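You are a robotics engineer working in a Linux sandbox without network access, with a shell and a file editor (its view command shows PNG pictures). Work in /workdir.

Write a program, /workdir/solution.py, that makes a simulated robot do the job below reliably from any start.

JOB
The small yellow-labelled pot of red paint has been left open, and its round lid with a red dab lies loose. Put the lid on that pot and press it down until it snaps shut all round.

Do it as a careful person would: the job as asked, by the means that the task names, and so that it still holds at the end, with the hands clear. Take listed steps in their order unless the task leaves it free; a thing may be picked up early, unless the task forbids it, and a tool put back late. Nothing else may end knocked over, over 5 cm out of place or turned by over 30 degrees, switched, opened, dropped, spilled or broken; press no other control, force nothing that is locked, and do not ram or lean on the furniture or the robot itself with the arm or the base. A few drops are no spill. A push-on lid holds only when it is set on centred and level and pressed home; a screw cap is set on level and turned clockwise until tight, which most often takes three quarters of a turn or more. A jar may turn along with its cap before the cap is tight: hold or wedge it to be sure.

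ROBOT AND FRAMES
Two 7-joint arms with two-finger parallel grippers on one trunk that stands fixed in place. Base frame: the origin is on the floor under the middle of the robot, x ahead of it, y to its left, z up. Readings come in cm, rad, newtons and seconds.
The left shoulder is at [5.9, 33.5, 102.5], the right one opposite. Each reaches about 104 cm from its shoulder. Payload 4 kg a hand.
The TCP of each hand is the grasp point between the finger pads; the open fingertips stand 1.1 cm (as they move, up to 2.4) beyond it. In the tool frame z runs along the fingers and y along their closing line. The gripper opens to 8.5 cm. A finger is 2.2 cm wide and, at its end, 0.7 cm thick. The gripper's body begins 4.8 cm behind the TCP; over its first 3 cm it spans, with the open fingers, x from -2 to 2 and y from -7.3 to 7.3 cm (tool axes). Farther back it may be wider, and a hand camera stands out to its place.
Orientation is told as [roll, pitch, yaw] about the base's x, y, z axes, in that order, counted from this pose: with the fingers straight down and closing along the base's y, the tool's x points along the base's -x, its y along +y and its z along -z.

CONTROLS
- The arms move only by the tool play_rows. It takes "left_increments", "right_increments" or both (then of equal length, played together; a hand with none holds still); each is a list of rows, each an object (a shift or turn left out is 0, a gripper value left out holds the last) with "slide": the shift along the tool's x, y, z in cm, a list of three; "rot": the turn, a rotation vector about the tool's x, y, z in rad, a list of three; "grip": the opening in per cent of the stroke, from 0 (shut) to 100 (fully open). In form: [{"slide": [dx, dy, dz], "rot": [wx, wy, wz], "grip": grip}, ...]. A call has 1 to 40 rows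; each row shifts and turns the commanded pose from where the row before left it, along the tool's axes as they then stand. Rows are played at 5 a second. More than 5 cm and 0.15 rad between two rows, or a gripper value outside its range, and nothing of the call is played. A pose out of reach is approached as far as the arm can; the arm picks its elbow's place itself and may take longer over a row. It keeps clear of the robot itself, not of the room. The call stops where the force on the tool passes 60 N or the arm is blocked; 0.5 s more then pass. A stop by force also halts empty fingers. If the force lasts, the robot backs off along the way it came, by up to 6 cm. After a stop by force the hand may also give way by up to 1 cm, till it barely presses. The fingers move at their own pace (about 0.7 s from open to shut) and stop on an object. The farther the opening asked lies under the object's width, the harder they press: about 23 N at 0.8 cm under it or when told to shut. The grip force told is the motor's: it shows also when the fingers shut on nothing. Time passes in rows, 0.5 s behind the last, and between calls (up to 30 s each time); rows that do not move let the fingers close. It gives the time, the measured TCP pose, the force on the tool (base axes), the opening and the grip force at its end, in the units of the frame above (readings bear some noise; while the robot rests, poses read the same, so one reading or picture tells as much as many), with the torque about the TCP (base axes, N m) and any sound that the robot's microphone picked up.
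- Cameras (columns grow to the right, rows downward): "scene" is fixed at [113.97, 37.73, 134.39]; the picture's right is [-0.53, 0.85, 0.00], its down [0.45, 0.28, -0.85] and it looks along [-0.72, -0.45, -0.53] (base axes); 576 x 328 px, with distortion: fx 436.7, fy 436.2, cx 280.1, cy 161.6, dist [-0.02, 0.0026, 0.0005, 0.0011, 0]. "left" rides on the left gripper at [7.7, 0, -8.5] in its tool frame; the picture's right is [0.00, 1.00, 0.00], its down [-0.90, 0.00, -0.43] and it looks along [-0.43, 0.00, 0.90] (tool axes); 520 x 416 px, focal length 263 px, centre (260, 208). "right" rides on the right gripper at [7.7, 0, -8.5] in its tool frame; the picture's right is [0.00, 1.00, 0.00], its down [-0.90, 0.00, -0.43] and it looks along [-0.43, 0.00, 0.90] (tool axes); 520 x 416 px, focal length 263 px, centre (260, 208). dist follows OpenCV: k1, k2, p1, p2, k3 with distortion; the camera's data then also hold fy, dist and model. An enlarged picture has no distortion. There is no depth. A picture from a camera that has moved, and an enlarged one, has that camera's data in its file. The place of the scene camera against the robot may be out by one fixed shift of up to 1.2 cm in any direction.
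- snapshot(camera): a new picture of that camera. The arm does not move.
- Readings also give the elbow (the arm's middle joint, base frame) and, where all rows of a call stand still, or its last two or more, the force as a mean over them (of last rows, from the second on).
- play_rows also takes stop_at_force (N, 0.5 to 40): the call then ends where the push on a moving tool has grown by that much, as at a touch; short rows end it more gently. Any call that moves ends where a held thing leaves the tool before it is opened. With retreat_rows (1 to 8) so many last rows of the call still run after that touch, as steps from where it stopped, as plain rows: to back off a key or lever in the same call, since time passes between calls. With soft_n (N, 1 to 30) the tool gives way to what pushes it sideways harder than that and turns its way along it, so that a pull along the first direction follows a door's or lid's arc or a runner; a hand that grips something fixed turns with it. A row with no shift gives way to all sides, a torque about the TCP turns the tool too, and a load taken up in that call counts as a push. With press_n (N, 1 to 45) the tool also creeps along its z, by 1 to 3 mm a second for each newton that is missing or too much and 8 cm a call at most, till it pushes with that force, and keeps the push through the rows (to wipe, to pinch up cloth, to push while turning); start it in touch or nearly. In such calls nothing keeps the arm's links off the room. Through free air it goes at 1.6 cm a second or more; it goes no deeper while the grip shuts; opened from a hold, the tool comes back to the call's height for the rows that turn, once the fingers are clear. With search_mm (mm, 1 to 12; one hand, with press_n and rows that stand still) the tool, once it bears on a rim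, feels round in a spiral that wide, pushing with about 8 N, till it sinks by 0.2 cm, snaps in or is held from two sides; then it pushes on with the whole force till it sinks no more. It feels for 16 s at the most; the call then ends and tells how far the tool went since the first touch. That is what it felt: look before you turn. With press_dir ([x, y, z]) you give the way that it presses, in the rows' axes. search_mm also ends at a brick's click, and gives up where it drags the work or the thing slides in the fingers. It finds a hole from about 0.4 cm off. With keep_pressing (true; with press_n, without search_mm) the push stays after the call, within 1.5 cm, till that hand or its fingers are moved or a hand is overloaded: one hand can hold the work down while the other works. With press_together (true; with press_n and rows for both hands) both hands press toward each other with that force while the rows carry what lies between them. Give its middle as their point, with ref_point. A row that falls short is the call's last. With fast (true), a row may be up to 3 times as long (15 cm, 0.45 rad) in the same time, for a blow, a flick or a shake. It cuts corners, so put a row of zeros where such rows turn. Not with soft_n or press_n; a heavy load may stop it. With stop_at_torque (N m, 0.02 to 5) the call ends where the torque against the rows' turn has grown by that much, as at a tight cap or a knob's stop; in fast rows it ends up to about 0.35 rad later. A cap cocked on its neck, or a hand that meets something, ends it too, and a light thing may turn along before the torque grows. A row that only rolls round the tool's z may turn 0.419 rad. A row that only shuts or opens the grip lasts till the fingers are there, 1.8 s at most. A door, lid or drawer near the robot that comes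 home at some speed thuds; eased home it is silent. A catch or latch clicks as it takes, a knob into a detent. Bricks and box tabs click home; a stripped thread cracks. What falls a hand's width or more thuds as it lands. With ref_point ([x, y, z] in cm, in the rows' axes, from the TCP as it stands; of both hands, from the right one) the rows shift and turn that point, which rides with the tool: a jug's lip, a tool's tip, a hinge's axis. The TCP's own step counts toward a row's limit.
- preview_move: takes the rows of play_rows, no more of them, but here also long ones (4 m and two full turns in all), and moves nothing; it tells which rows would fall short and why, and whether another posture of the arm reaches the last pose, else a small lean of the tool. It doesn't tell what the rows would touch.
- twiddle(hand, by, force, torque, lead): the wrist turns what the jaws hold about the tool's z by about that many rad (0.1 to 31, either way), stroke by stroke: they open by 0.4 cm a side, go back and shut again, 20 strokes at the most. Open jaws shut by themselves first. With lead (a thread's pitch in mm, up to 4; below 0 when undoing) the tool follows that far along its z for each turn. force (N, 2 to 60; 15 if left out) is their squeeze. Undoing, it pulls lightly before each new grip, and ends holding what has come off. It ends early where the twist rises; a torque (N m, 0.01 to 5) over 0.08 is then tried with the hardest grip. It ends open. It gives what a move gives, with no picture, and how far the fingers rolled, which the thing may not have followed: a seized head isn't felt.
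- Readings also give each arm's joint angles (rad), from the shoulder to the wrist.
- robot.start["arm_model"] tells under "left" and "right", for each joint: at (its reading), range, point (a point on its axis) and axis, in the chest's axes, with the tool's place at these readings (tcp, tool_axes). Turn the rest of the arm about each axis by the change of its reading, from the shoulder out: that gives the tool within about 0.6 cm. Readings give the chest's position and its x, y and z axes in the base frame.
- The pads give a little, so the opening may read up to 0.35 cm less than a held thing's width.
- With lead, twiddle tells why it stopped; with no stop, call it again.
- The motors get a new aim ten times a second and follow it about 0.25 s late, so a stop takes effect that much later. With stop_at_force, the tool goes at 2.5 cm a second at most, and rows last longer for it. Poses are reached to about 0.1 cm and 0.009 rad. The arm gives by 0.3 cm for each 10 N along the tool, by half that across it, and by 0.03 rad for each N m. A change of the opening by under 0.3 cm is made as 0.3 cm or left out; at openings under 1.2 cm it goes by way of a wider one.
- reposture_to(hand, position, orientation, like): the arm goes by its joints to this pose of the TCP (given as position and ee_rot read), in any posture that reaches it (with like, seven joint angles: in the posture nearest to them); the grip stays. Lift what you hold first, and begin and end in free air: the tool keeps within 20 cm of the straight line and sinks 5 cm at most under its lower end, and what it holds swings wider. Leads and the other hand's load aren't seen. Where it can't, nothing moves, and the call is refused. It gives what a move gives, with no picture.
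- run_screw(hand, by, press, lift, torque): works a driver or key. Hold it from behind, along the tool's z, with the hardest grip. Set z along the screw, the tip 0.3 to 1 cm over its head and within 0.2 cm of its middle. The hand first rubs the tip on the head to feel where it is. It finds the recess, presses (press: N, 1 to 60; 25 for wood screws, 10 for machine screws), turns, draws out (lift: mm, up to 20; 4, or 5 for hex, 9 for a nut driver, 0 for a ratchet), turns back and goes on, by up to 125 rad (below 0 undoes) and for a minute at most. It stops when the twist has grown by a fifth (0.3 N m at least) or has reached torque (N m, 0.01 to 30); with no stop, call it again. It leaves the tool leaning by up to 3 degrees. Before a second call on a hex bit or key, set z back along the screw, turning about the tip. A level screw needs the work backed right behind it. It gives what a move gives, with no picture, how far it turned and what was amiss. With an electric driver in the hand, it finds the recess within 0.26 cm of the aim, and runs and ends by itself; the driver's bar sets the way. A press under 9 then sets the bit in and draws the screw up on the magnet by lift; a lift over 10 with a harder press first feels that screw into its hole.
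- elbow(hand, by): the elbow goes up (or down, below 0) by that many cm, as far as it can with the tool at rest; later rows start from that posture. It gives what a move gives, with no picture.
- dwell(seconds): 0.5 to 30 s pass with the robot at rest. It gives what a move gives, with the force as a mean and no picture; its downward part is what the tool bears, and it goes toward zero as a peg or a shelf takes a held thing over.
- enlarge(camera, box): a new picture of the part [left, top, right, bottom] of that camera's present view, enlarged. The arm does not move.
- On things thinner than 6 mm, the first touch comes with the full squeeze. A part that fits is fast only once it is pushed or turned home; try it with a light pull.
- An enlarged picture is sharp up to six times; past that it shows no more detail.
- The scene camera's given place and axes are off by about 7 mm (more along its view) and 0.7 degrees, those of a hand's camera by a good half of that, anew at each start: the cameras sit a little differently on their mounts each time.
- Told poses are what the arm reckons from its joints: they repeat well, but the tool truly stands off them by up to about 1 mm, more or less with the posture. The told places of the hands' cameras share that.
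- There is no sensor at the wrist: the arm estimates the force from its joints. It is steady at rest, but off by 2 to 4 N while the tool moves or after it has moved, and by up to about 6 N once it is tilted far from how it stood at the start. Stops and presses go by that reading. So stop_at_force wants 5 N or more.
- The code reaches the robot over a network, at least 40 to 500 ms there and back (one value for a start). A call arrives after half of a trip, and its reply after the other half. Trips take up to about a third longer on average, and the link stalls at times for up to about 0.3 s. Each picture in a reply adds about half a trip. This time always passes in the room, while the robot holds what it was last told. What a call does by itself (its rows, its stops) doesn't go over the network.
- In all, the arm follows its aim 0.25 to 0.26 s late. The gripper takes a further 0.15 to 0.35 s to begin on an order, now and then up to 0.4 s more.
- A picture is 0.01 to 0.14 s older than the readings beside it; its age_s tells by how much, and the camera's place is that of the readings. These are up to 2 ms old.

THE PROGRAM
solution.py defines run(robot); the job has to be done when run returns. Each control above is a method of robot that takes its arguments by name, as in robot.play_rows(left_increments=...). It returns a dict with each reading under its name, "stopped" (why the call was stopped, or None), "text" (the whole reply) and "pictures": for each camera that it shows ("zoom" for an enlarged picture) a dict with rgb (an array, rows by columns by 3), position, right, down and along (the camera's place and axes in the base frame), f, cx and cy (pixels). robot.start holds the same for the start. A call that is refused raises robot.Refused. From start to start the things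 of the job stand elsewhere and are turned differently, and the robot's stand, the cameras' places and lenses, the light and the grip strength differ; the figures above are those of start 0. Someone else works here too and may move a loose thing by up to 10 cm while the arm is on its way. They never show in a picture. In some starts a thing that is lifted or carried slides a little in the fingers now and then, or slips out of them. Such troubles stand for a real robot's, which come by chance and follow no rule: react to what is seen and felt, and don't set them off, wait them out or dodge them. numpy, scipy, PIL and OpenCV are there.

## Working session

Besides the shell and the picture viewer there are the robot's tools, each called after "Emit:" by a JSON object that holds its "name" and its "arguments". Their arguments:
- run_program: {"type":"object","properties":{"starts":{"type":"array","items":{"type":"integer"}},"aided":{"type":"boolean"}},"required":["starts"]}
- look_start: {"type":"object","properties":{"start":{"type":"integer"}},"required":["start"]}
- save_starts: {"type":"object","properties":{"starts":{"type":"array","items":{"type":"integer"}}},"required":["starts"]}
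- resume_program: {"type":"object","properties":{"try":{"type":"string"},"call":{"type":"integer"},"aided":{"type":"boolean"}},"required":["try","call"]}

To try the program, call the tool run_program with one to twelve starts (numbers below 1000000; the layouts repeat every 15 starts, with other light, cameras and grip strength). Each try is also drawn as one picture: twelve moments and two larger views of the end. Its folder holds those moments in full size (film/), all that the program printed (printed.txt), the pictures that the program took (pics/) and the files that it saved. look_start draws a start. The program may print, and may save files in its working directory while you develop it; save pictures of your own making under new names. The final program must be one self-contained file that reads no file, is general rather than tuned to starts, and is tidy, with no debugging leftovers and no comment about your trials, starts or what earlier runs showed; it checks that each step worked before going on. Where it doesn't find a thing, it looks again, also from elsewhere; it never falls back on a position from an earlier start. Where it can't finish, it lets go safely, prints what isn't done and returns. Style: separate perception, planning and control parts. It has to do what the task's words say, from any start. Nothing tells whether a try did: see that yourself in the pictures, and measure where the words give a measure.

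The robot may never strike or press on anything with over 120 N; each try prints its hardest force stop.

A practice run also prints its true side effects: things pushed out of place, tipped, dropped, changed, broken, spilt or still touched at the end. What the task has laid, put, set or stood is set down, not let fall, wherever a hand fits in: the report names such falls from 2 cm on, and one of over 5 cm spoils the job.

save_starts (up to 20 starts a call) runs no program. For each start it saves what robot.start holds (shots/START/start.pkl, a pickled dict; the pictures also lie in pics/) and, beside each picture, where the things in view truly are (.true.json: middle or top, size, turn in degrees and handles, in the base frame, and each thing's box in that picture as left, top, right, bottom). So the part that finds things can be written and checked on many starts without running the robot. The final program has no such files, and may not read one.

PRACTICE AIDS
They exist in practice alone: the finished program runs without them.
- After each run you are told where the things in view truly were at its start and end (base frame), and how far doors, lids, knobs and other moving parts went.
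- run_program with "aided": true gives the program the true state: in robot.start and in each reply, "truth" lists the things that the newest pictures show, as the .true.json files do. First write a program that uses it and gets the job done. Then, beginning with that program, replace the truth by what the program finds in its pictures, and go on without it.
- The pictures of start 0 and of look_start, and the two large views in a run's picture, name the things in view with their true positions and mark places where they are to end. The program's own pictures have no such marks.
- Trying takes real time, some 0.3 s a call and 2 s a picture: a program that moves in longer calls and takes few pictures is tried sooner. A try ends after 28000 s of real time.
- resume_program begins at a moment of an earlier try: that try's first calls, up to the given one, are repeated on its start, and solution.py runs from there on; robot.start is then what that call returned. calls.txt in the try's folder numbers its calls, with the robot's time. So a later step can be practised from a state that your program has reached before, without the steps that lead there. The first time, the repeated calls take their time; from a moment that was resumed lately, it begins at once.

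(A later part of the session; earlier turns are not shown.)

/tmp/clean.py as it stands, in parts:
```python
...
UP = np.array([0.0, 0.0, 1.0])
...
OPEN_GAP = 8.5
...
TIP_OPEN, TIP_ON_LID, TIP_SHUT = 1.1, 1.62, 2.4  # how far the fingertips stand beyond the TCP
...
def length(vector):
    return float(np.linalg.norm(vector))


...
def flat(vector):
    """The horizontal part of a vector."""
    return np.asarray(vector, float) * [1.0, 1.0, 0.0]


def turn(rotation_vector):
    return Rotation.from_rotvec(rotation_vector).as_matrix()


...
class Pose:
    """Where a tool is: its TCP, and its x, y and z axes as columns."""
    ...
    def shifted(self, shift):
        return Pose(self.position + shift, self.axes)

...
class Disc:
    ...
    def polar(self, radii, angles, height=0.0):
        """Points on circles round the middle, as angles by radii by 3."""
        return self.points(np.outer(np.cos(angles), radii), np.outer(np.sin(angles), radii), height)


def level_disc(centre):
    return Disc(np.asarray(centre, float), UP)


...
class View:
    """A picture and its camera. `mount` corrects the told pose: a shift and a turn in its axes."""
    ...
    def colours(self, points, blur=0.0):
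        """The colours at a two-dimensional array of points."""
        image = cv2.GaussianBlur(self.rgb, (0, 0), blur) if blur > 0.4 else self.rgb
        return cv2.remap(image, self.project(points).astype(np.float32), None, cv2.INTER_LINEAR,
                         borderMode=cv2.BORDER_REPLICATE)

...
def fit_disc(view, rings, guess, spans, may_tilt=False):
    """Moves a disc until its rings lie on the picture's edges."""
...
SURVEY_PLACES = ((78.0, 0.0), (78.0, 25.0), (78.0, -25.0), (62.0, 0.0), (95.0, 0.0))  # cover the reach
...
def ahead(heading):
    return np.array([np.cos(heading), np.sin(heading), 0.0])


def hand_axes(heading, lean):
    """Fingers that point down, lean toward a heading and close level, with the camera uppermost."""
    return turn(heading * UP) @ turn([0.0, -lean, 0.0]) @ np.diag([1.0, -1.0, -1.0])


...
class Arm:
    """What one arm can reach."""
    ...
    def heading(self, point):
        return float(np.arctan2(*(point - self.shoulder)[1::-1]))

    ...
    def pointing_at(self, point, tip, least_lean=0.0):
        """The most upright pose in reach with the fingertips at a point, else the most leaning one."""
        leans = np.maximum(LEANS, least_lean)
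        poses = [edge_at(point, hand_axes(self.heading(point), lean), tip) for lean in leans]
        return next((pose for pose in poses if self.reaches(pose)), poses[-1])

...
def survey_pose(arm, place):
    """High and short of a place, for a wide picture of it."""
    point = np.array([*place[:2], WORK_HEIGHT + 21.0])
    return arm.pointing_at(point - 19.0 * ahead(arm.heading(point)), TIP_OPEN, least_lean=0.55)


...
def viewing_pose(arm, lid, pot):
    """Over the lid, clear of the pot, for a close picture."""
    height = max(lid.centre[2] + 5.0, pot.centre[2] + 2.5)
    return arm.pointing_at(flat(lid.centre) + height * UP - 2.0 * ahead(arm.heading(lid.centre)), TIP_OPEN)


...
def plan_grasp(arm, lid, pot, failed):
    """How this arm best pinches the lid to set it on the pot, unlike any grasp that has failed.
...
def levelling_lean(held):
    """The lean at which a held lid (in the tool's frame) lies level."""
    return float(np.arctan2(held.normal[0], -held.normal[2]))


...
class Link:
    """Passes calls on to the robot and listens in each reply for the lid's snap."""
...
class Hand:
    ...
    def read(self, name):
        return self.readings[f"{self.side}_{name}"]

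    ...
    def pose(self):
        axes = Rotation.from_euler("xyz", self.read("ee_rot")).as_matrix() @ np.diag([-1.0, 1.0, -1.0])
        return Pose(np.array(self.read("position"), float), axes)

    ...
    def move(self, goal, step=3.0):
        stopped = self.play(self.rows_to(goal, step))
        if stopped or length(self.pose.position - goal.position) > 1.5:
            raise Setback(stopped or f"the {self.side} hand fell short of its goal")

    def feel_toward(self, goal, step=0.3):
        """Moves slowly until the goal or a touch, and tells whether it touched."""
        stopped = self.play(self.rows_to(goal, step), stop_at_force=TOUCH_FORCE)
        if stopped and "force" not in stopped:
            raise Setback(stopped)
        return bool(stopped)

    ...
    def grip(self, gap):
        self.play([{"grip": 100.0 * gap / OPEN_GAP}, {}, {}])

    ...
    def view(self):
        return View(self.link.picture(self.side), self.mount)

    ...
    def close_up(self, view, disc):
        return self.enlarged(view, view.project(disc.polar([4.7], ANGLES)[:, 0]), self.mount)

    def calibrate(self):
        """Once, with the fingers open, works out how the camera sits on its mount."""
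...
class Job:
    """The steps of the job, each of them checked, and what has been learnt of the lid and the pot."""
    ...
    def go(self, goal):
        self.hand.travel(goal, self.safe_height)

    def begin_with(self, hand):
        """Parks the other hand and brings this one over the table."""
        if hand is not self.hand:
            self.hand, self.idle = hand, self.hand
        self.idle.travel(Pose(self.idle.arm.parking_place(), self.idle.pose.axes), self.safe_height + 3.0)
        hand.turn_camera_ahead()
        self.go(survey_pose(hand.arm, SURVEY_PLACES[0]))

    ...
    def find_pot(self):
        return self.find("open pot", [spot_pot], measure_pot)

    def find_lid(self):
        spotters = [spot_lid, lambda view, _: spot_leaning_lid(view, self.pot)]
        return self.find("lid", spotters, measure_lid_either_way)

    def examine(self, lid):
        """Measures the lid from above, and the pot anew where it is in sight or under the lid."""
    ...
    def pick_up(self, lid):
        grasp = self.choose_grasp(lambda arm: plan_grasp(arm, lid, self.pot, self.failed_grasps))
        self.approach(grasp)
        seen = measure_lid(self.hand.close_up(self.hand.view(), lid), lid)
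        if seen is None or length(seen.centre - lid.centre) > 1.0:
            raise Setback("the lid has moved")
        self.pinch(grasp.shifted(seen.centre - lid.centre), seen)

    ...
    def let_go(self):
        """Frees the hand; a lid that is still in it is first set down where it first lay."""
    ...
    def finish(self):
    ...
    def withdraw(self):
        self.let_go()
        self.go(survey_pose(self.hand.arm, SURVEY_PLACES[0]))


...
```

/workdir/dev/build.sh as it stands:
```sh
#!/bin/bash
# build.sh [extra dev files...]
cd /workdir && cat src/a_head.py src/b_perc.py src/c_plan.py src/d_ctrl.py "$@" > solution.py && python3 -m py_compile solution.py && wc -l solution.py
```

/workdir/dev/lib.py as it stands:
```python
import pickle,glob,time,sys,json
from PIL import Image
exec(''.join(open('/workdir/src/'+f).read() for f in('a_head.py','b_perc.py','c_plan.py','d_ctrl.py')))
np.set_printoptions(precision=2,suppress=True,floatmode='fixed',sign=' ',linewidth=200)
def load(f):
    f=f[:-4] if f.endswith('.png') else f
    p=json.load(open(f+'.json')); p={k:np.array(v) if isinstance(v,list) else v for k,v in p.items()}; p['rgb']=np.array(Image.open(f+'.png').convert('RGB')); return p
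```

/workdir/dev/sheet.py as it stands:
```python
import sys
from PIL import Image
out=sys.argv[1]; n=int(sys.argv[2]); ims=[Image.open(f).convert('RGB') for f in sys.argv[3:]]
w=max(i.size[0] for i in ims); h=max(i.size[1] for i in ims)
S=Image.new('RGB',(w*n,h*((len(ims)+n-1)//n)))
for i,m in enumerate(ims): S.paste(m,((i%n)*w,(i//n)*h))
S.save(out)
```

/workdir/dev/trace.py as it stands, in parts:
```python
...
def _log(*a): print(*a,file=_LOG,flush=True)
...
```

Emit:
{"name": "resume_program", "arguments": {"try": "020_start10010", "call": 41, "aided": true}}

```text
start 10010: the program ran to its end; ended at 183 s after 51 calls; force stops 0; side effects: none; picture: runs/021_start10010/film.png
truly, at the start (base frame, cm): red paint pot middle [76.8, -13.3, 80.0], turned 64.0 degrees; gift tag middle [78.8, -36.5, 80.8], turned -82.0 degrees; folded apron middle [79.0, -33.6, 79.0], turned -90.0 degrees; plywood board middle [78.3, -32.9, 76.5], turned -93.0 degrees
truly, at the end (base frame, cm): red paint pot middle [76.8, -13.3, 80.0], turned 65.0 degrees; red paint pot lid middle [76.8, -13.3, 83.0], turned -103.0 degrees; folded apron middle [79.0, -33.6, 79.0], turned -90.0 degrees; plywood board middle [78.3, -32.9, 76.5], turned -93.0 degrees; gift tag middle [78.8, -36.5, 80.8], turned -82.0 degrees
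further snap: False
pulled [76.8, -13.3, 80.9] [76.8, -13.3, 84.0]
```

```bash
cd /workdir && dev/build.sh && cmp solution.py /tmp/clean.py && python3 - <<'E'
import re,glob
n=0
for f in sorted(glob.glob('/workdir/runs/*/trace.txt')):
    L=[];P=[]
    for l in open(f):
        if 'pinch' in l or 'grip<' in l and 'let_go' not in l: break
        m=re.search(r'\|.*lid \[([-\d., ]+)\]',l); 
        if m: L.append(m.group(1))
        m=re.search(r'\|.*pot \[([-\d., ]+)\]',l)
        if m: P.append(m.group(1))
    n+=1
    if len(set(L))>1 or len(set(P))>1 or (L and L[0].split(',')[0] not in('72.0','77.0','82.0')): print(f,set(L),set(P))
print(n)
E
cat > /tmp/t.py <<'E'
exec(open('/workdir/dev/lib.py').read())
st=pickle.load(open('/workdir/shots/0/start.pkl','rb'))
R,L=Arm(st,'right'),Arm(st,'left')
print('pot reach (lid at 77,7): rows x, cols y')
ys=np.arange(-28,8,4); print('   ',ys)
for x in range(62,99,3):
    row=''
    for y in ys:
        pot=level_disc([x,y,82.9]); lid=level_disc([77,12,76.8])
        e=[plan_grasp(a,lid,pot,[])[0] for a in (R,L)]
        row+=' %4.2f%s'%(min(e),'RL'[int(np.argmin(e))]) if min(e)<9 else '   -- '
    print(x,row)
print('lid reach (pot at 85,-15)')
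ys=np.arange(-4,25,4); print('   ',ys)
for x in range(62,96,3):
    row=''
    for y in ys:
        pot=level_disc([85,-15,82.9]); lid=level_disc([x,y,76.8])
        e=[plan_grasp(a,lid,pot,[])[0] for a in (R,L)]
        row+=' %4.2f%s'%(min(e),'RL'[int(np.argmin(e))]) if min(e)<9 else '   -- '
    print(x,row)
E
python3 /tmp/t.py
```

```text
995 solution.py
/workdir/runs/021_start10010/trace.txt {'76.8, -13.3, 83.0'} {'76.8, -13.3, 80.0'}
62
pot reach (lid at 77,7): rows x, cols y
    [-28 -24 -20 -16 -12  -8  -4   0   4]
62  0.46L 0.38L 0.36L 0.36L 0.36L 0.36L 0.36L 0.36L 0.36L
65  0.50R 0.44L 0.36L 0.36L 0.36L 0.36L 0.36L 0.36L 0.36L
68  0.50R 0.50R 0.42L 0.36L 0.36L 0.36L 0.36L 0.36L 0.46L
71  0.50R 0.50R 0.50R 0.42L 0.36L 0.36L 0.36L 0.36L 0.50R
74  0.50R 0.50R 0.50R 0.50R 0.42L 0.36L 0.36L 0.36L 0.82L
77  0.50R 0.50R 0.50R 0.50R 0.50R 0.44L 0.38L 0.36L 0.68L
80  0.50R 0.50R 0.50R 0.50R 0.50R 0.50R 0.46L 0.40L 0.46L
83  0.50R 0.50R 0.50R 0.50R 0.50R 0.50R 0.50R 0.48L 0.44L
86  0.50R 0.50R 0.50R 0.50R 0.50R 0.50R 0.54R 0.58R 0.52L
89  0.50R 0.50R 0.50R 0.52R 0.54R 0.58R 0.62R 0.66L 0.62L
92  0.56R 0.58R 0.60R 0.62R 0.64R 0.68R 0.72R 0.76L 0.72L
95  0.66R 0.68R 0.70R 0.72R 0.74R 0.78R 0.84R 0.88R 0.82L
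98  0.78R 0.78R 0.80R 0.82R 0.86R 0.90R 0.96R 1.02R 0.96L
lid reach (pot at 85,-15)
    [-4  0  4  8 12 16 20 24]
62  0.40R 0.40R 0.40R 0.40R 0.40R 0.40R 0.40R 0.40R
65  0.40R 0.40R 0.40R 0.40R 0.40R 0.40R 0.40R 0.44R
68  0.40R 0.40R 0.40R 0.40R 0.40R 0.40R 0.42R 0.50R
71  0.40R 0.40R 0.40R 0.40R 0.40R 0.42R 0.50R 0.58R
74  0.40R 0.40R 0.40R 0.40R 0.42R 0.48R 0.56R 0.66R
77  0.40R 0.40R 0.40R 0.42R 0.50R 0.56R 0.64R 0.74R
80  0.40R 0.40R 0.46R 0.52R 0.58R 0.66R 0.74R 0.78L
83  0.56R 0.48R 0.54R 0.60R 0.66R 0.74R 0.78L 0.78L
86  0.78L 0.58R 0.62R 0.70R 0.76R 0.78L 0.78L 0.78L
89  0.78L 0.68R 0.72R 0.78L 0.78L 0.78L 0.78L 0.78L
92  0.84L 0.78L 0.78L 0.78L 0.78L 0.78L 0.78L 0.78L
95  0.96L 0.88L 0.82L 0.78L 0.78L 0.78L 0.78L 0.78L
```

```bash
cd /workdir && cat shots/0/pics/*scene.true.json 2>/dev/null | python3 -c "
import json,sys
d=json.load(sys.stdin)
for t in (d if isinstance(d,list) else d.get('things',d)): print({k:v for k,v in t.items() if k in('name','centre','size','yaw')})" || ls shots/0 shots/0/*
```

```text
{'name': 'red paint pot', 'centre': [76.5, -7.2, 80.0], 'size': [7.2, 7.2, 5.8], 'yaw': -111.0}
{'name': 'gift tag', 'centre': [73.8, -36.5, 80.8], 'size': [9.5, 4.6, 0.1], 'yaw': -82.0}
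{'name': 'folded apron', 'centre': [74.0, -33.6, 79.0], 'size': [23.3, 13.5, 3.7], 'yaw': -90.0}
{'name': 'plywood board', 'centre': [73.3, -32.9, 76.5], 'size': [60.0, 28.5, 1.1], 'yaw': -93.0}
{'name': 'red paint pot lid', 'centre': [72.0, 7.0, 76.4], 'size': [7.0, 7.0, 0.8], 'yaw': -90.0}
```

```bash
cd /workdir && cat > dev/reloc.py <<'E'


# really move the lid or the pot by 6-10 cm first, then do the job with stale beliefs
_ALL={}
_c2=Link.call
def _c3(self,control,**kw):
    r=_c2(self,control,**kw)
    for t in r.get('truth',[]) or []: _ALL[t['name']+(str(round(t['centre'][1])) if 'beaker' in t['name'] else '')]=t
    return r
Link.call=_c3
_run=run
def run(robot):
    g=np.random.default_rng(int(robot.start['pictures']['scene']['rgb'].sum()))
    job=Job(robot); job.begin_with(job.hand); job.pot=job.find_pot(); lid=job.examine(job.find_lid()); hand=job.hand
    b=np.array(_ALL['plywood board']['centre']); ap=np.array(_ALL['folded apron']['centre'])
    which=g.choice(['lid','pot']); me,other=(lid,job.pot) if which=='lid' else (job.pot,lid)
    for _ in range(2000):
        s=g.uniform(7,10)*ahead(g.uniform(-1.6,1.6) if g.random()<0.7 else g.uniform(0,6.3)); p=me.centre+s
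        q=np.abs((p-b)@turn(np.radians(-93)*UP))[:2]-[30,14.25]
        if not(q.max()>4 or q.max()<-3.5): continue
        if length(flat(p-other.centre))<9 or p[1]<ap[1]+11.7+6: continue
        if any(length(flat(p-t['centre']))<11 for k,t in _ALL.items() if 'beaker' in k): continue
        break
    if which=='lid':
        job.pick_up(lid); job.free_place=lid.foot+s
        h=job.safe_height+2
        job.held.centre[1]=0; 
        lean=max(levelling_lean(job.held),0)
        ab=hand.arm.pointing_at(flat(job.free_place)+(h-4)*UP,TIP_ON_LID,lean)
        job.let_go()
    else:
        a=hand.arm.pointing_at(job.pot.centre-2.6*UP,TIP_ON_LID); a2=hand.arm.pointing_at(job.pot.centre+s+1.0*UP,TIP_ON_LID)
        lean=np.arccos(min(-a.axes[2,2],-a2.axes[2,2]))
        ax=hand_axes(hand.arm.heading(job.pot.centre),lean); a=Pose(job.pot.centre-1.6*UP,ax)
        job.go(a.shifted(6*UP)); hand.feel_toward(a); hand.grip(6.3); hand.move(a.shifted(1.5*UP),1.0); hand.move(a.shifted(1.5*UP+s),1.5)
        hand.feel_toward(a.shifted(s-1.6*UP),0.15); hand.grip(OPEN_GAP); hand.move(hand.pose.shifted(6*UP),1.5)
    job.go(survey_pose(hand.arm,SURVEY_PLACES[0])); hand.view()
    print('MOVED',which,_T[which]['centre'],_T[which]['tilt']); _log('--- moved',which,s)
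    job.free_place=None
    try: job.finish(); print('Done')
    except (Setback,Impasse) as e: print('NOT DONE',e)
    job.withdraw()
E
dev/build.sh dev/trace.py dev/reloc.py
```

```text
1073 solution.py
```

Emit:
{"name": "run_program", "arguments": {"starts": [166,167,168,169,170,171,172,173,174,175], "aided": true}}

```text
start 166: the program ran to its end; ended at 105 s after 67 calls; force stops 0; side effects: none; picture: runs/022_start166/film.png
truly, at the start (base frame, cm): red paint pot middle [84.9, -17.4, 80.0], turned -103.0 degrees; red paint pot lid middle [77.0, 2.0, 76.4], turned -90.0 degrees
truly, at the end (base frame, cm): red paint pot middle [78.8, -11.5, 80.0], turned -103.0 degrees; red paint pot lid middle [78.8, -11.5, 82.9], turned -102.0 degrees; folded apron middle [79.0, -38.6, 79.0], turned -90.0 degrees; plywood board middle [78.3, -37.9, 76.5], turned -93.0 degrees; gift tag middle [78.8, -41.5, 80.8], turned -82.0 degrees
MOVED pot [78.8, -11.5, 80.0] 0
Done

start 167: the program ran to its end; ended at 119 s after 65 calls; force stops 0; side effects: none; picture: runs/022_start167/film.png
truly, at the start (base frame, cm): red paint pot middle [74.7, -15.2, 80.0], turned 19.0 degrees; gift tag middle [73.8, -36.5, 80.8], turned -82.0 degrees; folded apron middle [74.0, -33.6, 79.0], turned -90.0 degrees; plywood board middle [73.3, -32.9, 76.5], turned -93.0 degrees; red paint pot lid middle [72.0, 7.0, 76.4], turned -90.0 degrees
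truly, at the end (base frame, cm): red paint pot middle [74.7, -15.2, 80.0], turned 19.0 degrees; red paint pot lid middle [74.7, -15.2, 82.9], turned -105.0 degrees; folded apron middle [74.0, -33.6, 79.0], turned -90.0 degrees; plywood board middle [73.3, -32.9, 76.5], turned -93.0 degrees; gift tag middle [73.8, -36.5, 80.8], turned -82.0 degrees; flowered beaker middle [94.7, -23.3, 81.1], turned -65.0 degrees; white paint brush middle [97.6, -22.7, 85.9], turned -78.0 degrees
MOVED lid [79.5, 3.4, 76.4] 0
Done

start 168: the program ran to its end; ended at 138 s after 87 calls; force stops 0; side effects: none; picture: runs/022_start168/film.png
truly, at the start (base frame, cm): red paint pot middle [83.9, -8.5, 80.0], turned 109.0 degrees; gift tag middle [78.8, -36.5, 80.8], turned -82.0 degrees; folded apron middle [79.0, -33.6, 79.0], turned -90.0 degrees; plywood board middle [78.3, -32.9, 76.5], turned -93.0 degrees
truly, at the end (base frame, cm): red paint pot middle [89.7, -15.0, 80.0], turned 107.0 degrees; red paint pot lid middle [89.7, -15.0, 82.9], turned -104.0 degrees; folded apron middle [79.0, -33.6, 79.0], turned -90.0 degrees; plywood board middle [78.3, -32.9, 76.5], turned -93.0 degrees; gift tag middle [78.8, -36.5, 80.8], turned -82.0 degrees
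MOVED pot [89.7, -15.0, 80.0] 0
Starting over: the pot is out of reach with the lid held like this.
Starting over: stopped in row 6 (right hand): the held thing left the tool; the commanded pose is now the measured one.
Done

start 169: the program ran to its end; ended at 113 s after 72 calls; force stops 0; side effects: none; picture: runs/022_start169/film.png
truly, at the start (base frame, cm): red paint pot middle [85.9, -10.1, 80.0], turned -112.0 degrees; gift tag middle [78.8, -36.5, 80.8], turned -82.0 degrees; folded apron middle [79.0, -33.6, 79.0], turned -90.0 degrees; plywood board middle [78.3, -32.9, 76.5], turned -93.0 degrees
truly, at the end (base frame, cm): red paint pot middle [78.4, -10.4, 80.0], turned -111.0 degrees; red paint pot lid middle [78.4, -10.4, 82.9], turned -99.0 degrees; folded apron middle [79.0, -33.6, 79.0], turned -90.0 degrees; plywood board middle [78.3, -32.9, 76.5], turned -93.0 degrees; gift tag middle [78.8, -36.5, 80.8], turned -82.0 degrees
MOVED pot [78.5, -10.4, 80.0] 0
Done

start 170: the program ran to its end; ended at 100 s after 65 calls; force stops 0; side effects: none; picture: runs/022_start170/film.png
truly, at the start (base frame, cm): red paint pot middle [76.8, -13.3, 80.0], turned 64.0 degrees; gift tag middle [78.8, -36.5, 80.8], turned -82.0 degrees; folded apron middle [79.0, -33.6, 79.0], turned -90.0 degrees
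truly, at the end (base frame, cm): red paint pot middle [76.8, -13.3, 80.0], turned 64.0 degrees; red paint pot lid middle [76.8, -13.3, 82.9], turned -102.0 degrees; folded apron middle [79.0, -33.6, 79.0], turned -90.0 degrees; plywood board middle [78.3, -32.9, 76.5], turned -93.0 degrees; gift tag middle [78.8, -36.5, 80.8], turned -82.0 degrees
MOVED lid [80.4, 15.5, 76.4] 0
Done

start 171: the program ran to its end; ended at 149 s after 78 calls; force stops 0; side effects: none; picture: runs/022_start171/film.png
truly, at the start (base frame, cm): red paint pot middle [74.6, -10.7, 80.0], turned -76.0 degrees; gift tag middle [83.8, -31.5, 80.8], turned -82.0 degrees; folded apron middle [84.0, -28.6, 79.0], turned -90.0 degrees; plywood board middle [83.3, -27.9, 76.5], turned -93.0 degrees
truly, at the end (base frame, cm): red paint pot middle [74.6, -10.7, 80.0], turned -77.0 degrees; red paint pot lid middle [74.6, -10.7, 82.9], turned -106.0 degrees
MOVED lid [82.3, 18.9, 76.4] 0
Starting over: the other hand is better placed.
Done

start 172: the program ran to its end; ended at 109 s after 72 calls; force stops 0; side effects: none; picture: runs/022_start172/film.png
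truly, at the start (base frame, cm): red paint pot middle [83.2, -12.7, 80.0], turned -69.0 degrees; folded apron middle [74.0, -38.6, 79.0], turned -90.0 degrees; gift tag middle [73.8, -41.5, 80.8], turned -82.0 degrees; plywood board middle [73.3, -37.9, 76.5], turned -93.0 degrees; red paint pot lid middle [72.0, 2.0, 76.4], turned -90.0 degrees
truly, at the end (base frame, cm): red paint pot middle [75.0, -15.5, 80.0], turned -69.0 degrees; red paint pot lid middle [75.0, -15.5, 82.9], turned -103.0 degrees; folded apron middle [74.0, -38.6, 79.0], turned -90.0 degrees; plywood board middle [73.3, -37.9, 76.5], turned -93.0 degrees; gift tag middle [73.8, -41.5, 80.8], turned -82.0 degrees; flowered beaker middle [94.7, -28.3, 81.1], turned -65.0 degrees; white paint brush middle [97.6, -27.7, 85.9], turned -78.0 degrees
MOVED pot [75.1, -15.6, 80.0] 0
Done

start 173: the program ran to its end; ended at 139 s after 89 calls; force stops 0; side effects: none; picture: runs/022_start173/film.png
truly, at the start (base frame, cm): red paint pot middle [85.6, -15.0, 80.0], turned -165.0 degrees
truly, at the end (base frame, cm): red paint pot middle [92.7, -14.7, 80.0], turned -165.0 degrees; red paint pot lid middle [92.7, -14.7, 82.9], turned -103.0 degrees; folded apron middle [84.0, -38.6, 79.0], turned -90.0 degrees
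MOVED pot [92.7, -14.7, 80.0] 0
Starting over: the pot is out of reach with the lid held like this.
Done

start 174: the program ran to its end; ended at 113 s after 65 calls; force stops 0; side effects: none; picture: runs/022_start174/film.png
truly, at the start (base frame, cm): red paint pot middle [76.7, -14.7, 80.0], turned -7.0 degrees; gift tag middle [73.8, -36.5, 80.8], turned -82.0 degrees; folded apron middle [74.1, -33.6, 79.0], turned -90.0 degrees; plywood board middle [73.3, -32.9, 76.5], turned -93.0 degrees; red paint pot lid middle [72.0, 7.0, 76.4], turned -90.0 degrees
truly, at the end (base frame, cm): red paint pot middle [76.7, -14.7, 80.0], turned -7.0 degrees; red paint pot lid middle [76.7, -14.7, 82.9], turned -105.0 degrees; folded apron middle [74.1, -33.6, 79.0], turned -90.0 degrees; plywood board middle [73.3, -32.9, 76.5], turned -93.0 degrees; gift tag middle [73.8, -36.5, 80.8], turned -82.0 degrees; flowered beaker middle [94.7, -23.3, 81.1], turned -65.0 degrees; white paint brush middle [97.6, -22.7, 85.9], turned -78.0 degrees
MOVED lid [77.2, 13.3, 76.4] 0
Done

start 175: the program ran to its end; ended at 185 s after 93 calls; force stops 0; side effects: none; picture: runs/022_start175/film.png
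truly, at the start (base frame, cm): red paint pot middle [85.6, -7.8, 80.0], turned 117.0 degrees; red paint pot lid middle [82.0, 12.0, 76.4], turned -90.0 degrees
truly, at the end (base frame, cm): red paint pot middle [94.6, -4.5, 80.0], turned 119.0 degrees; red paint pot lid middle [78.8, 8.4, 76.4], turned 50.0 degrees; folded apron middle [84.0, -28.6, 79.0], turned -90.0 degrees; gift tag middle [83.8, -31.5, 80.8], turned -82.0 degrees; plywood board middle [83.3, -27.9, 76.5], turned -93.0 degrees
MOVED pot [94.6, -4.5, 80.0] 0
Starting over: stopped in row 7 (right hand): the held thing left the tool; the commanded pose is now the measured one.
Starting over: stopped in row 10 (right hand): the held thing left the tool; the commanded pose is now the measured one.
Starting over: the pot is out of reach with the lid held like this.
Starting over: stopped in row 9 (right hand): the held thing left the tool; the commanded pose is now the measured one.
NOT DONE the lid was not found
```

```bash
cd /workdir && sed -n '/--- moved/,$p' runs/022_start175/trace.txt | grep -v -E "view<|enlarged<|calibrate|paint_shows" | sed 's/| pot \[94.6, -4.5, 80.0\]\/0//' | cut -c1-190 | head -75; ls runs/022_start175/pics | grep png | tail -14 | tr '\n' ' '
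```

```text
--- moved pot [9.03 3.03 0.00]
24 _c3<move<begin_with l p[41.96, 38.05, 105.99] rot[0.0, 0.0, 0.0] F[-1.9, -0.4, -1.1] gap 8.51/0  lid [82.0, 12.0, 76.4]/0
25 _c3<move<go<begin_with r p[61.09, -7.81, 101.48] rot[0.0, 0.543, -2.704] F[1.6, -0.2, 0.6] gap 8.51/0  lid [82.0, 12.0, 76.4]/0
26 _c3<grip<let_go r p[61.09, -7.81, 101.5] rot[0.0, 0.544, -2.704] F[1.6, -0.2, 0.6] gap 8.51/0  lid [82.0, 12.0, 76.4]/0
      spot_lid 0.7s [81.94 12.09 76.37] tilt 0.0 s0.91 err [-0.06  0.09 -0.43]
      measure_lid 0.3s [81.78 11.91 76.66] tilt 0.3 s0.94 err [-0.22 -0.09 -0.14]
29 _c3<move<go<examine r p[80.44, 11.04, 86.62] rot[0.004, 0.584, -2.604] F[1.1, 0.0, 0.6] gap 8.51/0  lid [82.0, 12.0, 76.4]/0
      spot_lid 0.1s [81.91 11.94 76.58] tilt 0.0 s0.85 err [-0.09 -0.06 -0.22]
      measure_lid 0.3s [81.92 11.96 76.72] tilt 0.7 s1.00 err [-0.08 -0.04 -0.08]
      spot_pot 0.2s None
32 _c3<move<go<approach r p[81.76, 11.81, 86.11] rot[-0.011, 0.632, -2.613] F[0.8, 0.3, -0.6] gap 8.51/0  lid [82.0, 12.0, 76.4]/0
33 _c3<feel_toward<approach<pick_up r p[81.73, 11.98, 80.01] rot[-0.019, 0.637, -2.616] F[0.3, 0.0, -0.4] gap 8.51/0  lid [82.0, 12.0, 76.4]/0
      measure_lid 0.3s [81.98 11.98 76.70] tilt 0.3 s0.97 err [-0.03 -0.02 -0.10]
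36 _c3<feel_toward<pinch<pick_up r p[81.81, 11.91, 77.92] rot[-0.019, 0.637, -2.616] F[-0.3, 0.4, -0.2] gap 8.51/0  lid [82.0, 12.0, 76.4]/0
37 _c3<grip<pinch<pick_up r p[81.82, 11.89, 78.07] rot[-0.019, 0.637, -2.616] F[0.5, 0.0, 2.8] gap 6.97/34  lid [82.0, 12.0, 76.4]/0
38 _c3<move<rise<go r p[81.85, 11.89, 86.02] rot[-0.019, 0.637, -2.616] F[0.2, 0.5, -0.9] gap 6.05/0 STOP and): the held thing left the tool; t  lid [82.2, 12.1, 76.4]/0
39 _c3<grip<let_go r p[81.84, 11.89, 86.01] rot[-0.019, 0.637, -2.616] F[0.2, 0.5, -0.9] gap 8.51/0  lid [82.2, 12.1, 76.4]/0
40 _c3<move<rise<let_go r p[81.85, 11.86, 88.16] rot[-0.019, 0.637, -2.616] F[0.8, -0.1, 0.1] gap 8.51/0  lid [82.2, 12.1, 76.4]/0
      spot_lid 0.6s [82.11 12.07 76.56] tilt 0.0 s0.87 err [-0.09 -0.03 -0.24]
      measure_lid 0.3s [82.13 12.08 76.71] tilt 0.8 s0.99 err [-0.07 -0.02 -0.09]
43 _c3<move<go<examine r p[80.64, 11.25, 86.47] rot[0.003, 0.6, -2.602] F[0.2, -0.3, 0.1] gap 8.51/0  lid [82.2, 12.1, 76.4]/0
      spot_lid 0.1s [82.10 12.08 76.58] tilt 0.0 s0.86 err [-0.10 -0.02 -0.22]
      measure_lid 0.3s [82.12 12.08 76.72] tilt 0.6 s1.00 err [-0.09 -0.02 -0.08]
      spot_pot 0.2s None
46 _c3<move<go<approach r p[81.99, 11.97, 86.17] rot[-0.019, 0.637, -2.615] F[-1.3, -1.2, -0.4] gap 8.51/0  lid [82.2, 12.1, 76.4]/0
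47 _c3<feel_toward<approach<pick_up r p[82.0, 11.99, 80.02] rot[-0.007, 0.63, -2.606] F[0.0, 0.2, -1.2] gap 8.51/0  lid [82.2, 12.1, 76.4]/0
      measure_lid 0.3s [82.16 12.08 76.71] tilt 0.3 s0.98 err [-0.05 -0.02 -0.09]
50 _c3<feel_toward<pinch<pick_up r p[82.0, 11.98, 78.01] rot[-0.009, 0.641, -2.616] F[1.2, 0.4, -0.6] gap 8.51/0  lid [82.2, 12.1, 76.4]/0
51 _c3<grip<pinch<pick_up r p[82.0, 11.97, 78.01] rot[-0.005, 0.641, -2.616] F[1.0, 0.4, 1.3] gap 6.97/41  lid [82.2, 12.1, 76.4]/0
52 _c3<move<rise<go r p[81.97, 12.0, 86.12] rot[-0.007, 0.641, -2.616] F[0.1, -1.0, -0.8] gap 6.97/41  lid [82.2, 12.1, 84.5]/0
53 _c3<move<go<carry r p[77.07, -10.39, 86.43] rot[0.0, 0.642, -2.824] F[1.1, -0.4, -1.0] gap 5.84/0 STOP hand): the held thing left the tool;   lid [77.5, -8.9, 77.5]/0
54 _c3<grip<let_go r p[77.06, -10.36, 86.4] rot[0.0, 0.642, -2.824] F[1.0, -0.4, -1.2] gap 8.51/0  lid [77.5, -8.9, 77.5]/0
55 _c3<move<rise<let_go r p[77.06, -10.42, 88.23] rot[-0.002, 0.642, -2.825] F[0.8, -0.1, -1.1] gap 8.51/0  lid [77.5, -8.9, 77.5]/0
      spot_lid 0.7s [77.37 -8.94 77.48] tilt 0.0 s0.91 err [-0.13 -0.04 -0.42]
      measure_lid 0.3s [77.41 -8.95 77.82] tilt 0.6 s1.00 err [-0.09 -0.05 -0.08]
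58 _c3<move<go<examine r p[76.1, -9.29, 86.33] rot[0.002, 0.358, -2.813] F[1.1, -0.5, -0.7] gap 8.51/0  lid [77.5, -8.9, 77.5]/0
      spot_lid 0.1s [77.31 -8.97 77.50] tilt 0.0 s0.69 err [-0.19 -0.07 -0.40]
      measure_lid 0.3s [77.39 -8.96 77.79] tilt 0.3 s0.99 err [-0.11 -0.06 -0.11]
      spot_pot 0.2s None
61 _c3<move<go<approach r p[77.45, -9.0, 86.19] rot[-0.003, 0.456, -2.815] F[0.6, -0.3, -1.2] gap 8.51/0  lid [77.5, -8.9, 77.5]/0
62 _c3<feel_toward<approach<pick_up r p[77.4, -9.0, 81.03] rot[-0.003, 0.456, -2.815] F[-0.1, 0.6, -0.3] gap 8.51/0  lid [77.5, -8.9, 77.5]/0
      measure_lid 0.3s [77.42 -8.97 77.81] tilt 0.3 s0.96 err [-0.08 -0.07 -0.09]
65 _c3<feel_toward<pinch<pick_up r p[77.46, -9.0, 78.97] rot[-0.003, 0.456, -2.815] F[1.2, 0.4, -0.2] gap 8.51/0  lid [77.5, -8.9, 77.5]/0
66 _c3<grip<pinch<pick_up r p[77.4, -8.97, 79.09] rot[0.0, 0.457, -2.805] F[1.0, 0.2, 2.1] gap 6.92/41  lid [77.5, -9.0, 77.5]/1
67 _c3<move<rise<go r p[77.51, -8.98, 86.07] rot[0.0, 0.457, -2.806] F[0.4, -0.2, -1.3] gap 6.92/42  lid [77.6, -8.9, 84.2]/1
68 _c3<move<go<carry r p[77.54, -10.05, 86.37] rot[0.0, 0.456, -2.829] F[0.2, 0.2, -0.8] gap 6.92/41  lid [77.7, -10.0, 84.5]/2
      measure_pot 0.2s None
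      spot_pot 0.7s None
72 _c3<move<go<viewpoints r p[68.62, -13.08, 87.0] rot[-0.002, 0.954, -2.833] F[0.4, 0.0, -0.9] gap 6.92/41  lid [69.6, -12.8, 85.4]/27
      spot_pot 0.7s [94.72 -4.43 82.49] tilt 0.0 s0.63 err [ 0.12  0.07 -0.41]
      measure_pot 0.2s [94.45 -4.50 82.74] tilt 0.0 s0.52 err [-0.15 -0.00 -0.16]
75 _c3<move<rise<let_go r p[68.62, -13.09, 88.38] rot[-0.002, 0.953, -2.833] F[0.8, 1.0, -0.3] gap 6.92/41  lid [69.6, -12.8, 86.8]/27
76 _c3<move<let_go r p[79.09, 6.86, 88.4] rot[0.009, 0.696, -2.638] F[0.1, 0.6, -0.6] gap 5.80/0 STOP and): the held thing left the tool; t  lid [78.9, 8.4, 77.3]/165
77 _c3<grip<let_go r p[79.09, 6.87, 88.38] rot[0.009, 0.698, -2.637] F[-0.1, 0.6, -0.8] gap 8.51/0  lid [78.8, 8.4, 76.4]/180
      spot_lid 0.7s None
      spot_leaning_lid 3.7s None
79 _c3<move<go<viewpoints r p[78.03, -9.94, 87.3] rot[0.003, 0.948, -2.826] F[-0.8, -0.2, -0.1] gap 8.51/0  lid [78.8, 8.4, 76.4]/180
      spot_lid 0.7s None
      spot_leaning_lid 3.8s None
81 _c3<viewpoints<find<find_lid  lid [78.8, 8.4, 76.4]/180
      spot_lid 0.7s None
82 _c3<move<go<viewpoints r p[61.07, -7.8, 101.55] rot[-0.001, 0.552, -2.709] F[0.9, 0.1, -0.7] gap 8.51/0  lid [78.8, 8.4, 76.4]/180
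      spot_lid 0.7s None
      spot_leaning_lid 3.6s None
84 _c3<move<go<viewpoints r p[63.46, 13.33, 101.45] rot[-0.002, 0.544, -2.466] F[0.6, 0.0, -0.5] gap 8.51/0  lid [78.8, 8.4, 76.4]/180
      spot_lid 0.7s None
      spot_leaning_lid 3.5s None
86 _c3<move<go<viewpoints r p[59.66, -27.17, 101.48] rot[-0.002, 0.555, -3.023] F[-0.4, 0.1, -0.3] gap 8.51/0  lid [78.8, 8.4, 76.4]/180
      spot_lid 0.7s None
      spot_leaning_lid 3.0s None
88 _c3<move<go<viewpoints r p[46.01, -9.5, 101.47] rot[-0.005, 0.552, -2.613] F[0.1, 0.0, -0.9] gap 8.51/0  lid [78.8, 8.4, 76.4]/180
      spot_lid 0.7s None
      spot_leaning_lid 3.2s None
90 _c3<move<go<viewpoints r p[77.51, -6.46, 101.46] rot[0.003, 0.545, -2.782] F[-0.1, -0.8, -0.5] gap 8.51/0  lid [78.8, 8.4, 76.4]/180
      spot_lid 0.8s None
081_zoom.png 087_right.png 088_zoom.png 089_right.png 091_right.png 093_zoom.png 098_right.png 101_right.png 102_scene.png 104_right.png 107_right.png 110_right.png 112_right.png 115_right.png 
```

```bash
cd /workdir && python3 - <<'E'
from PIL import Image
a=Image.open('runs/022_start175/pics/098_right.png').convert('RGB'); b=Image.open('runs/022_start175/pics/107_right.png').convert('RGB')
S=Image.new('RGB',(1040,416)); S.paste(a,(0,0)); S.paste(b,(520,0)); S.save('/tmp/s.png')
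E
```

```text
(no output)
```

View /tmp/s.png

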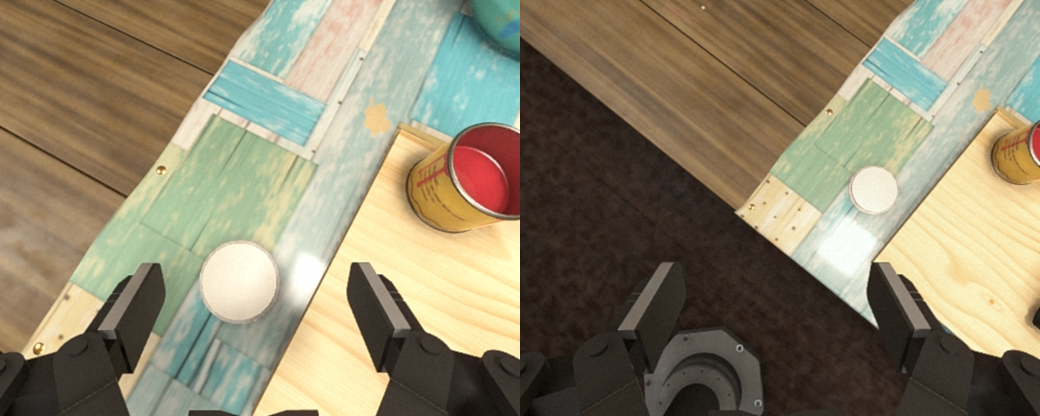

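```bash
cd /workdir && sed -n 74,79p runs/022_start175/calls.txt; cat > dev/under.py <<'E'


def run(robot):
    st=_pk.load(open('/workdir/shots/0/start.pkl','rb')) if 'arm_model' not in robot.start else robot.start
    print('arm_model' in robot.start, st['arm_model']['right']['range'][6])
    robot.start={**st,**robot.start}
    job=Job(robot); job.hand.readings=robot.start; hand=job.hand
    job.pot=level_disc([94.6,-4.5,82.85]); lid=level_disc([78.8,8.4,76.8])
    job.go(viewing_pose(hand.arm,lid,job.pot)); hand.calibrate(); print(hand.mount.tolist())
    hand.close_up(hand.view(),lid)
    job.go(survey_pose(hand.arm,(78,0))); hand.close_up(hand.view(),lid)
    job.go(hand.arm.pointing_at(lid.centre+3*UP-7*ahead(0.5),TIP_OPEN,1.0)); hand.close_up(hand.view(),lid)
E
dev/build.sh dev/trace.py dev/under.py
```

```text
74 123.7 s enlarge
75 125.3 s play_rows
76 128.0 s play_rows
77 129.9 s play_rows
78 130.2 s snapshot
79 137.1 s play_rows
1043 solution.py
```

Emit:
{"name": "resume_program", "arguments": {"try": "022_start175", "call": 77, "aided": true}}

```text
start 175: the program ran to its end; ended at 141 s after 11 calls; force stops 0; side effects: none; picture: runs/023_start175/film.png
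truly, at the start (base frame, cm): red paint pot middle [85.6, -7.8, 80.0], turned 117.0 degrees; red paint pot lid middle [82.0, 12.0, 76.4], turned -90.0 degrees
truly, at the end (base frame, cm): red paint pot middle [94.6, -4.5, 80.0], turned 119.0 degrees; red paint pot lid middle [78.8, 8.4, 76.4], turned 50.0 degrees; plywood board middle [83.3, -27.9, 76.5], turned -93.0 degrees; folded apron middle [84.0, -28.6, 79.0], turned -90.0 degrees; gift tag middle [83.8, -31.5, 80.8], turned -82.0 degrees
True [-3.05433, 3.05433]
[0.2759551321949529, -0.368547695601934, -0.12721143304305865, 0.00014404182624079206, 9.936420183112261e-05, 0.004472966991452994]
```

```bash
cd /workdir && ls runs/023_start175/pics | grep png | tr '\n' ' '; f=($(ls runs/023_start175/pics/*zoom.png | tail -3)); python3 dev/sheet.py /tmp/s.png 3 ${f[@]}; cat > /tmp/t.py <<E
exec(open('/workdir/dev/lib.py').read())
m=np.array([0.2759551321949529, -0.368547695601934, -0.12721143304305865, 0.00014404182624079206, 9.936420183112261e-05, 0.004472966991452994])
v=View(load('${f[0]}'),m)
d=level_disc([78.72,8.36,76.72])
r=np.arange(3.0,3.8,0.04)
for a in (0,1.57,3.14,4.71):
    print(a,v.colours(d.polar(r,np.array([a+0.52])))[0].mean(-1).astype(int))
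print(r)
E
python3 /tmp/t.py
```

```text
100_right.png 101_zoom.png 102_right.png 103_zoom.png 105_right.png 106_zoom.png 109_right.png 110_zoom.png 0 [ 180  180  180  143  145  147  148  150  153  155  156  113  102  105  110  112  112  109  111  113]
1.57 [ 154  154  155  154  152  126  125  131  134  135  141  134  110  112  113  112  108  107  104   99]
3.14 [ 122  120  121  121  120  105  105  111  112  114  115   91   87   88   90   92   93   97   99  101]
4.71 [ 179  176  177  163  152  154  158  160  165  169  147  166  185  185  186  186  191  193  195  200]
[ 3.00  3.04  3.08  3.12  3.16  3.20  3.24  3.28  3.32  3.36  3.40  3.44  3.48  3.52  3.56  3.60  3.64  3.68  3.72  3.76]
```

View /tmp/s.png

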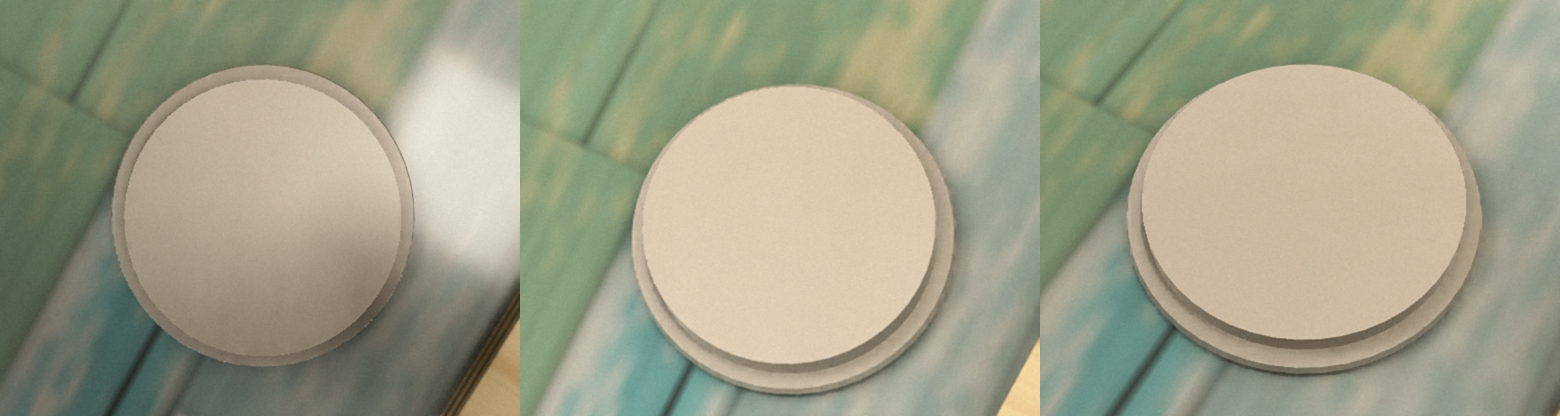

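```bash
cd /workdir && cat > /tmp/t.py <<'E'
exec(open('/workdir/dev/lib.py').read())
m=np.array([0.2759551321949529, -0.368547695601934, -0.12721143304305865, 0.00014404182624079206, 9.936420183112261e-05, 0.004472966991452994])
vs=[View(load('runs/023_start175/pics/%s_zoom'%n),m) for n in('103','106','110')]
d=level_disc([78.72,8.36,76.72])
for r0,h in ((3.14,-0.5),(3.14,-0.6),(3.16,-0.55),(3.18,-0.55),(3.18,-0.62),(3.2,-0.55),(3.16,-0.65)):
    R=((3.54,h),(r0,0.0))
    out=[fit_disc(v,R,d,(0.2,0.12,0.06,0.05)) for v in vs]
    print(r0,h,[(o.centre,round(o.support,2)) for o in out])
E
python3 /tmp/t.py
```

```text
3.14 -0.5 [(array([ 78.67,   8.35,  76.69]), 0.86), (array([ 78.73,   8.45,  76.38]), 0.48), (array([ 78.80,   8.38,  76.61]), 0.59)]
3.14 -0.6 [(array([ 78.67,   8.35,  76.74]), 0.88), (array([ 78.59,   8.30,  76.74]), 0.85), (array([ 78.74,   8.34,  76.72]), 0.6)]
3.16 -0.55 [(array([ 78.65,   8.35,  76.63]), 1.0), (array([ 78.75,   8.47,  76.36]), 0.68), (array([ 78.81,   8.38,  76.61]), 0.63)]
3.18 -0.55 [(array([ 78.64,   8.35,  76.56]), 0.94), (array([ 78.79,   8.51,  76.28]), 0.75), (array([ 78.84,   8.40,  76.56]), 0.7)]
3.18 -0.62 [(array([ 78.64,   8.35,  76.60]), 0.82), (array([ 78.76,   8.48,  76.40]), 0.5), (array([ 78.84,   8.40,  76.65]), 0.62)]
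3.2 -0.55 [(array([ 78.64,   8.35,  76.51]), 0.74), (array([ 78.83,   8.54,  76.21]), 0.8), (array([ 78.85,   8.41,  76.57]), 0.75)]
3.16 -0.65 [(array([ 78.65,   8.35,  76.68]), 0.95), (array([ 78.62,   8.33,  76.70]), 0.66), (array([ 78.85,   8.41,  76.68]), 0.61)]
```

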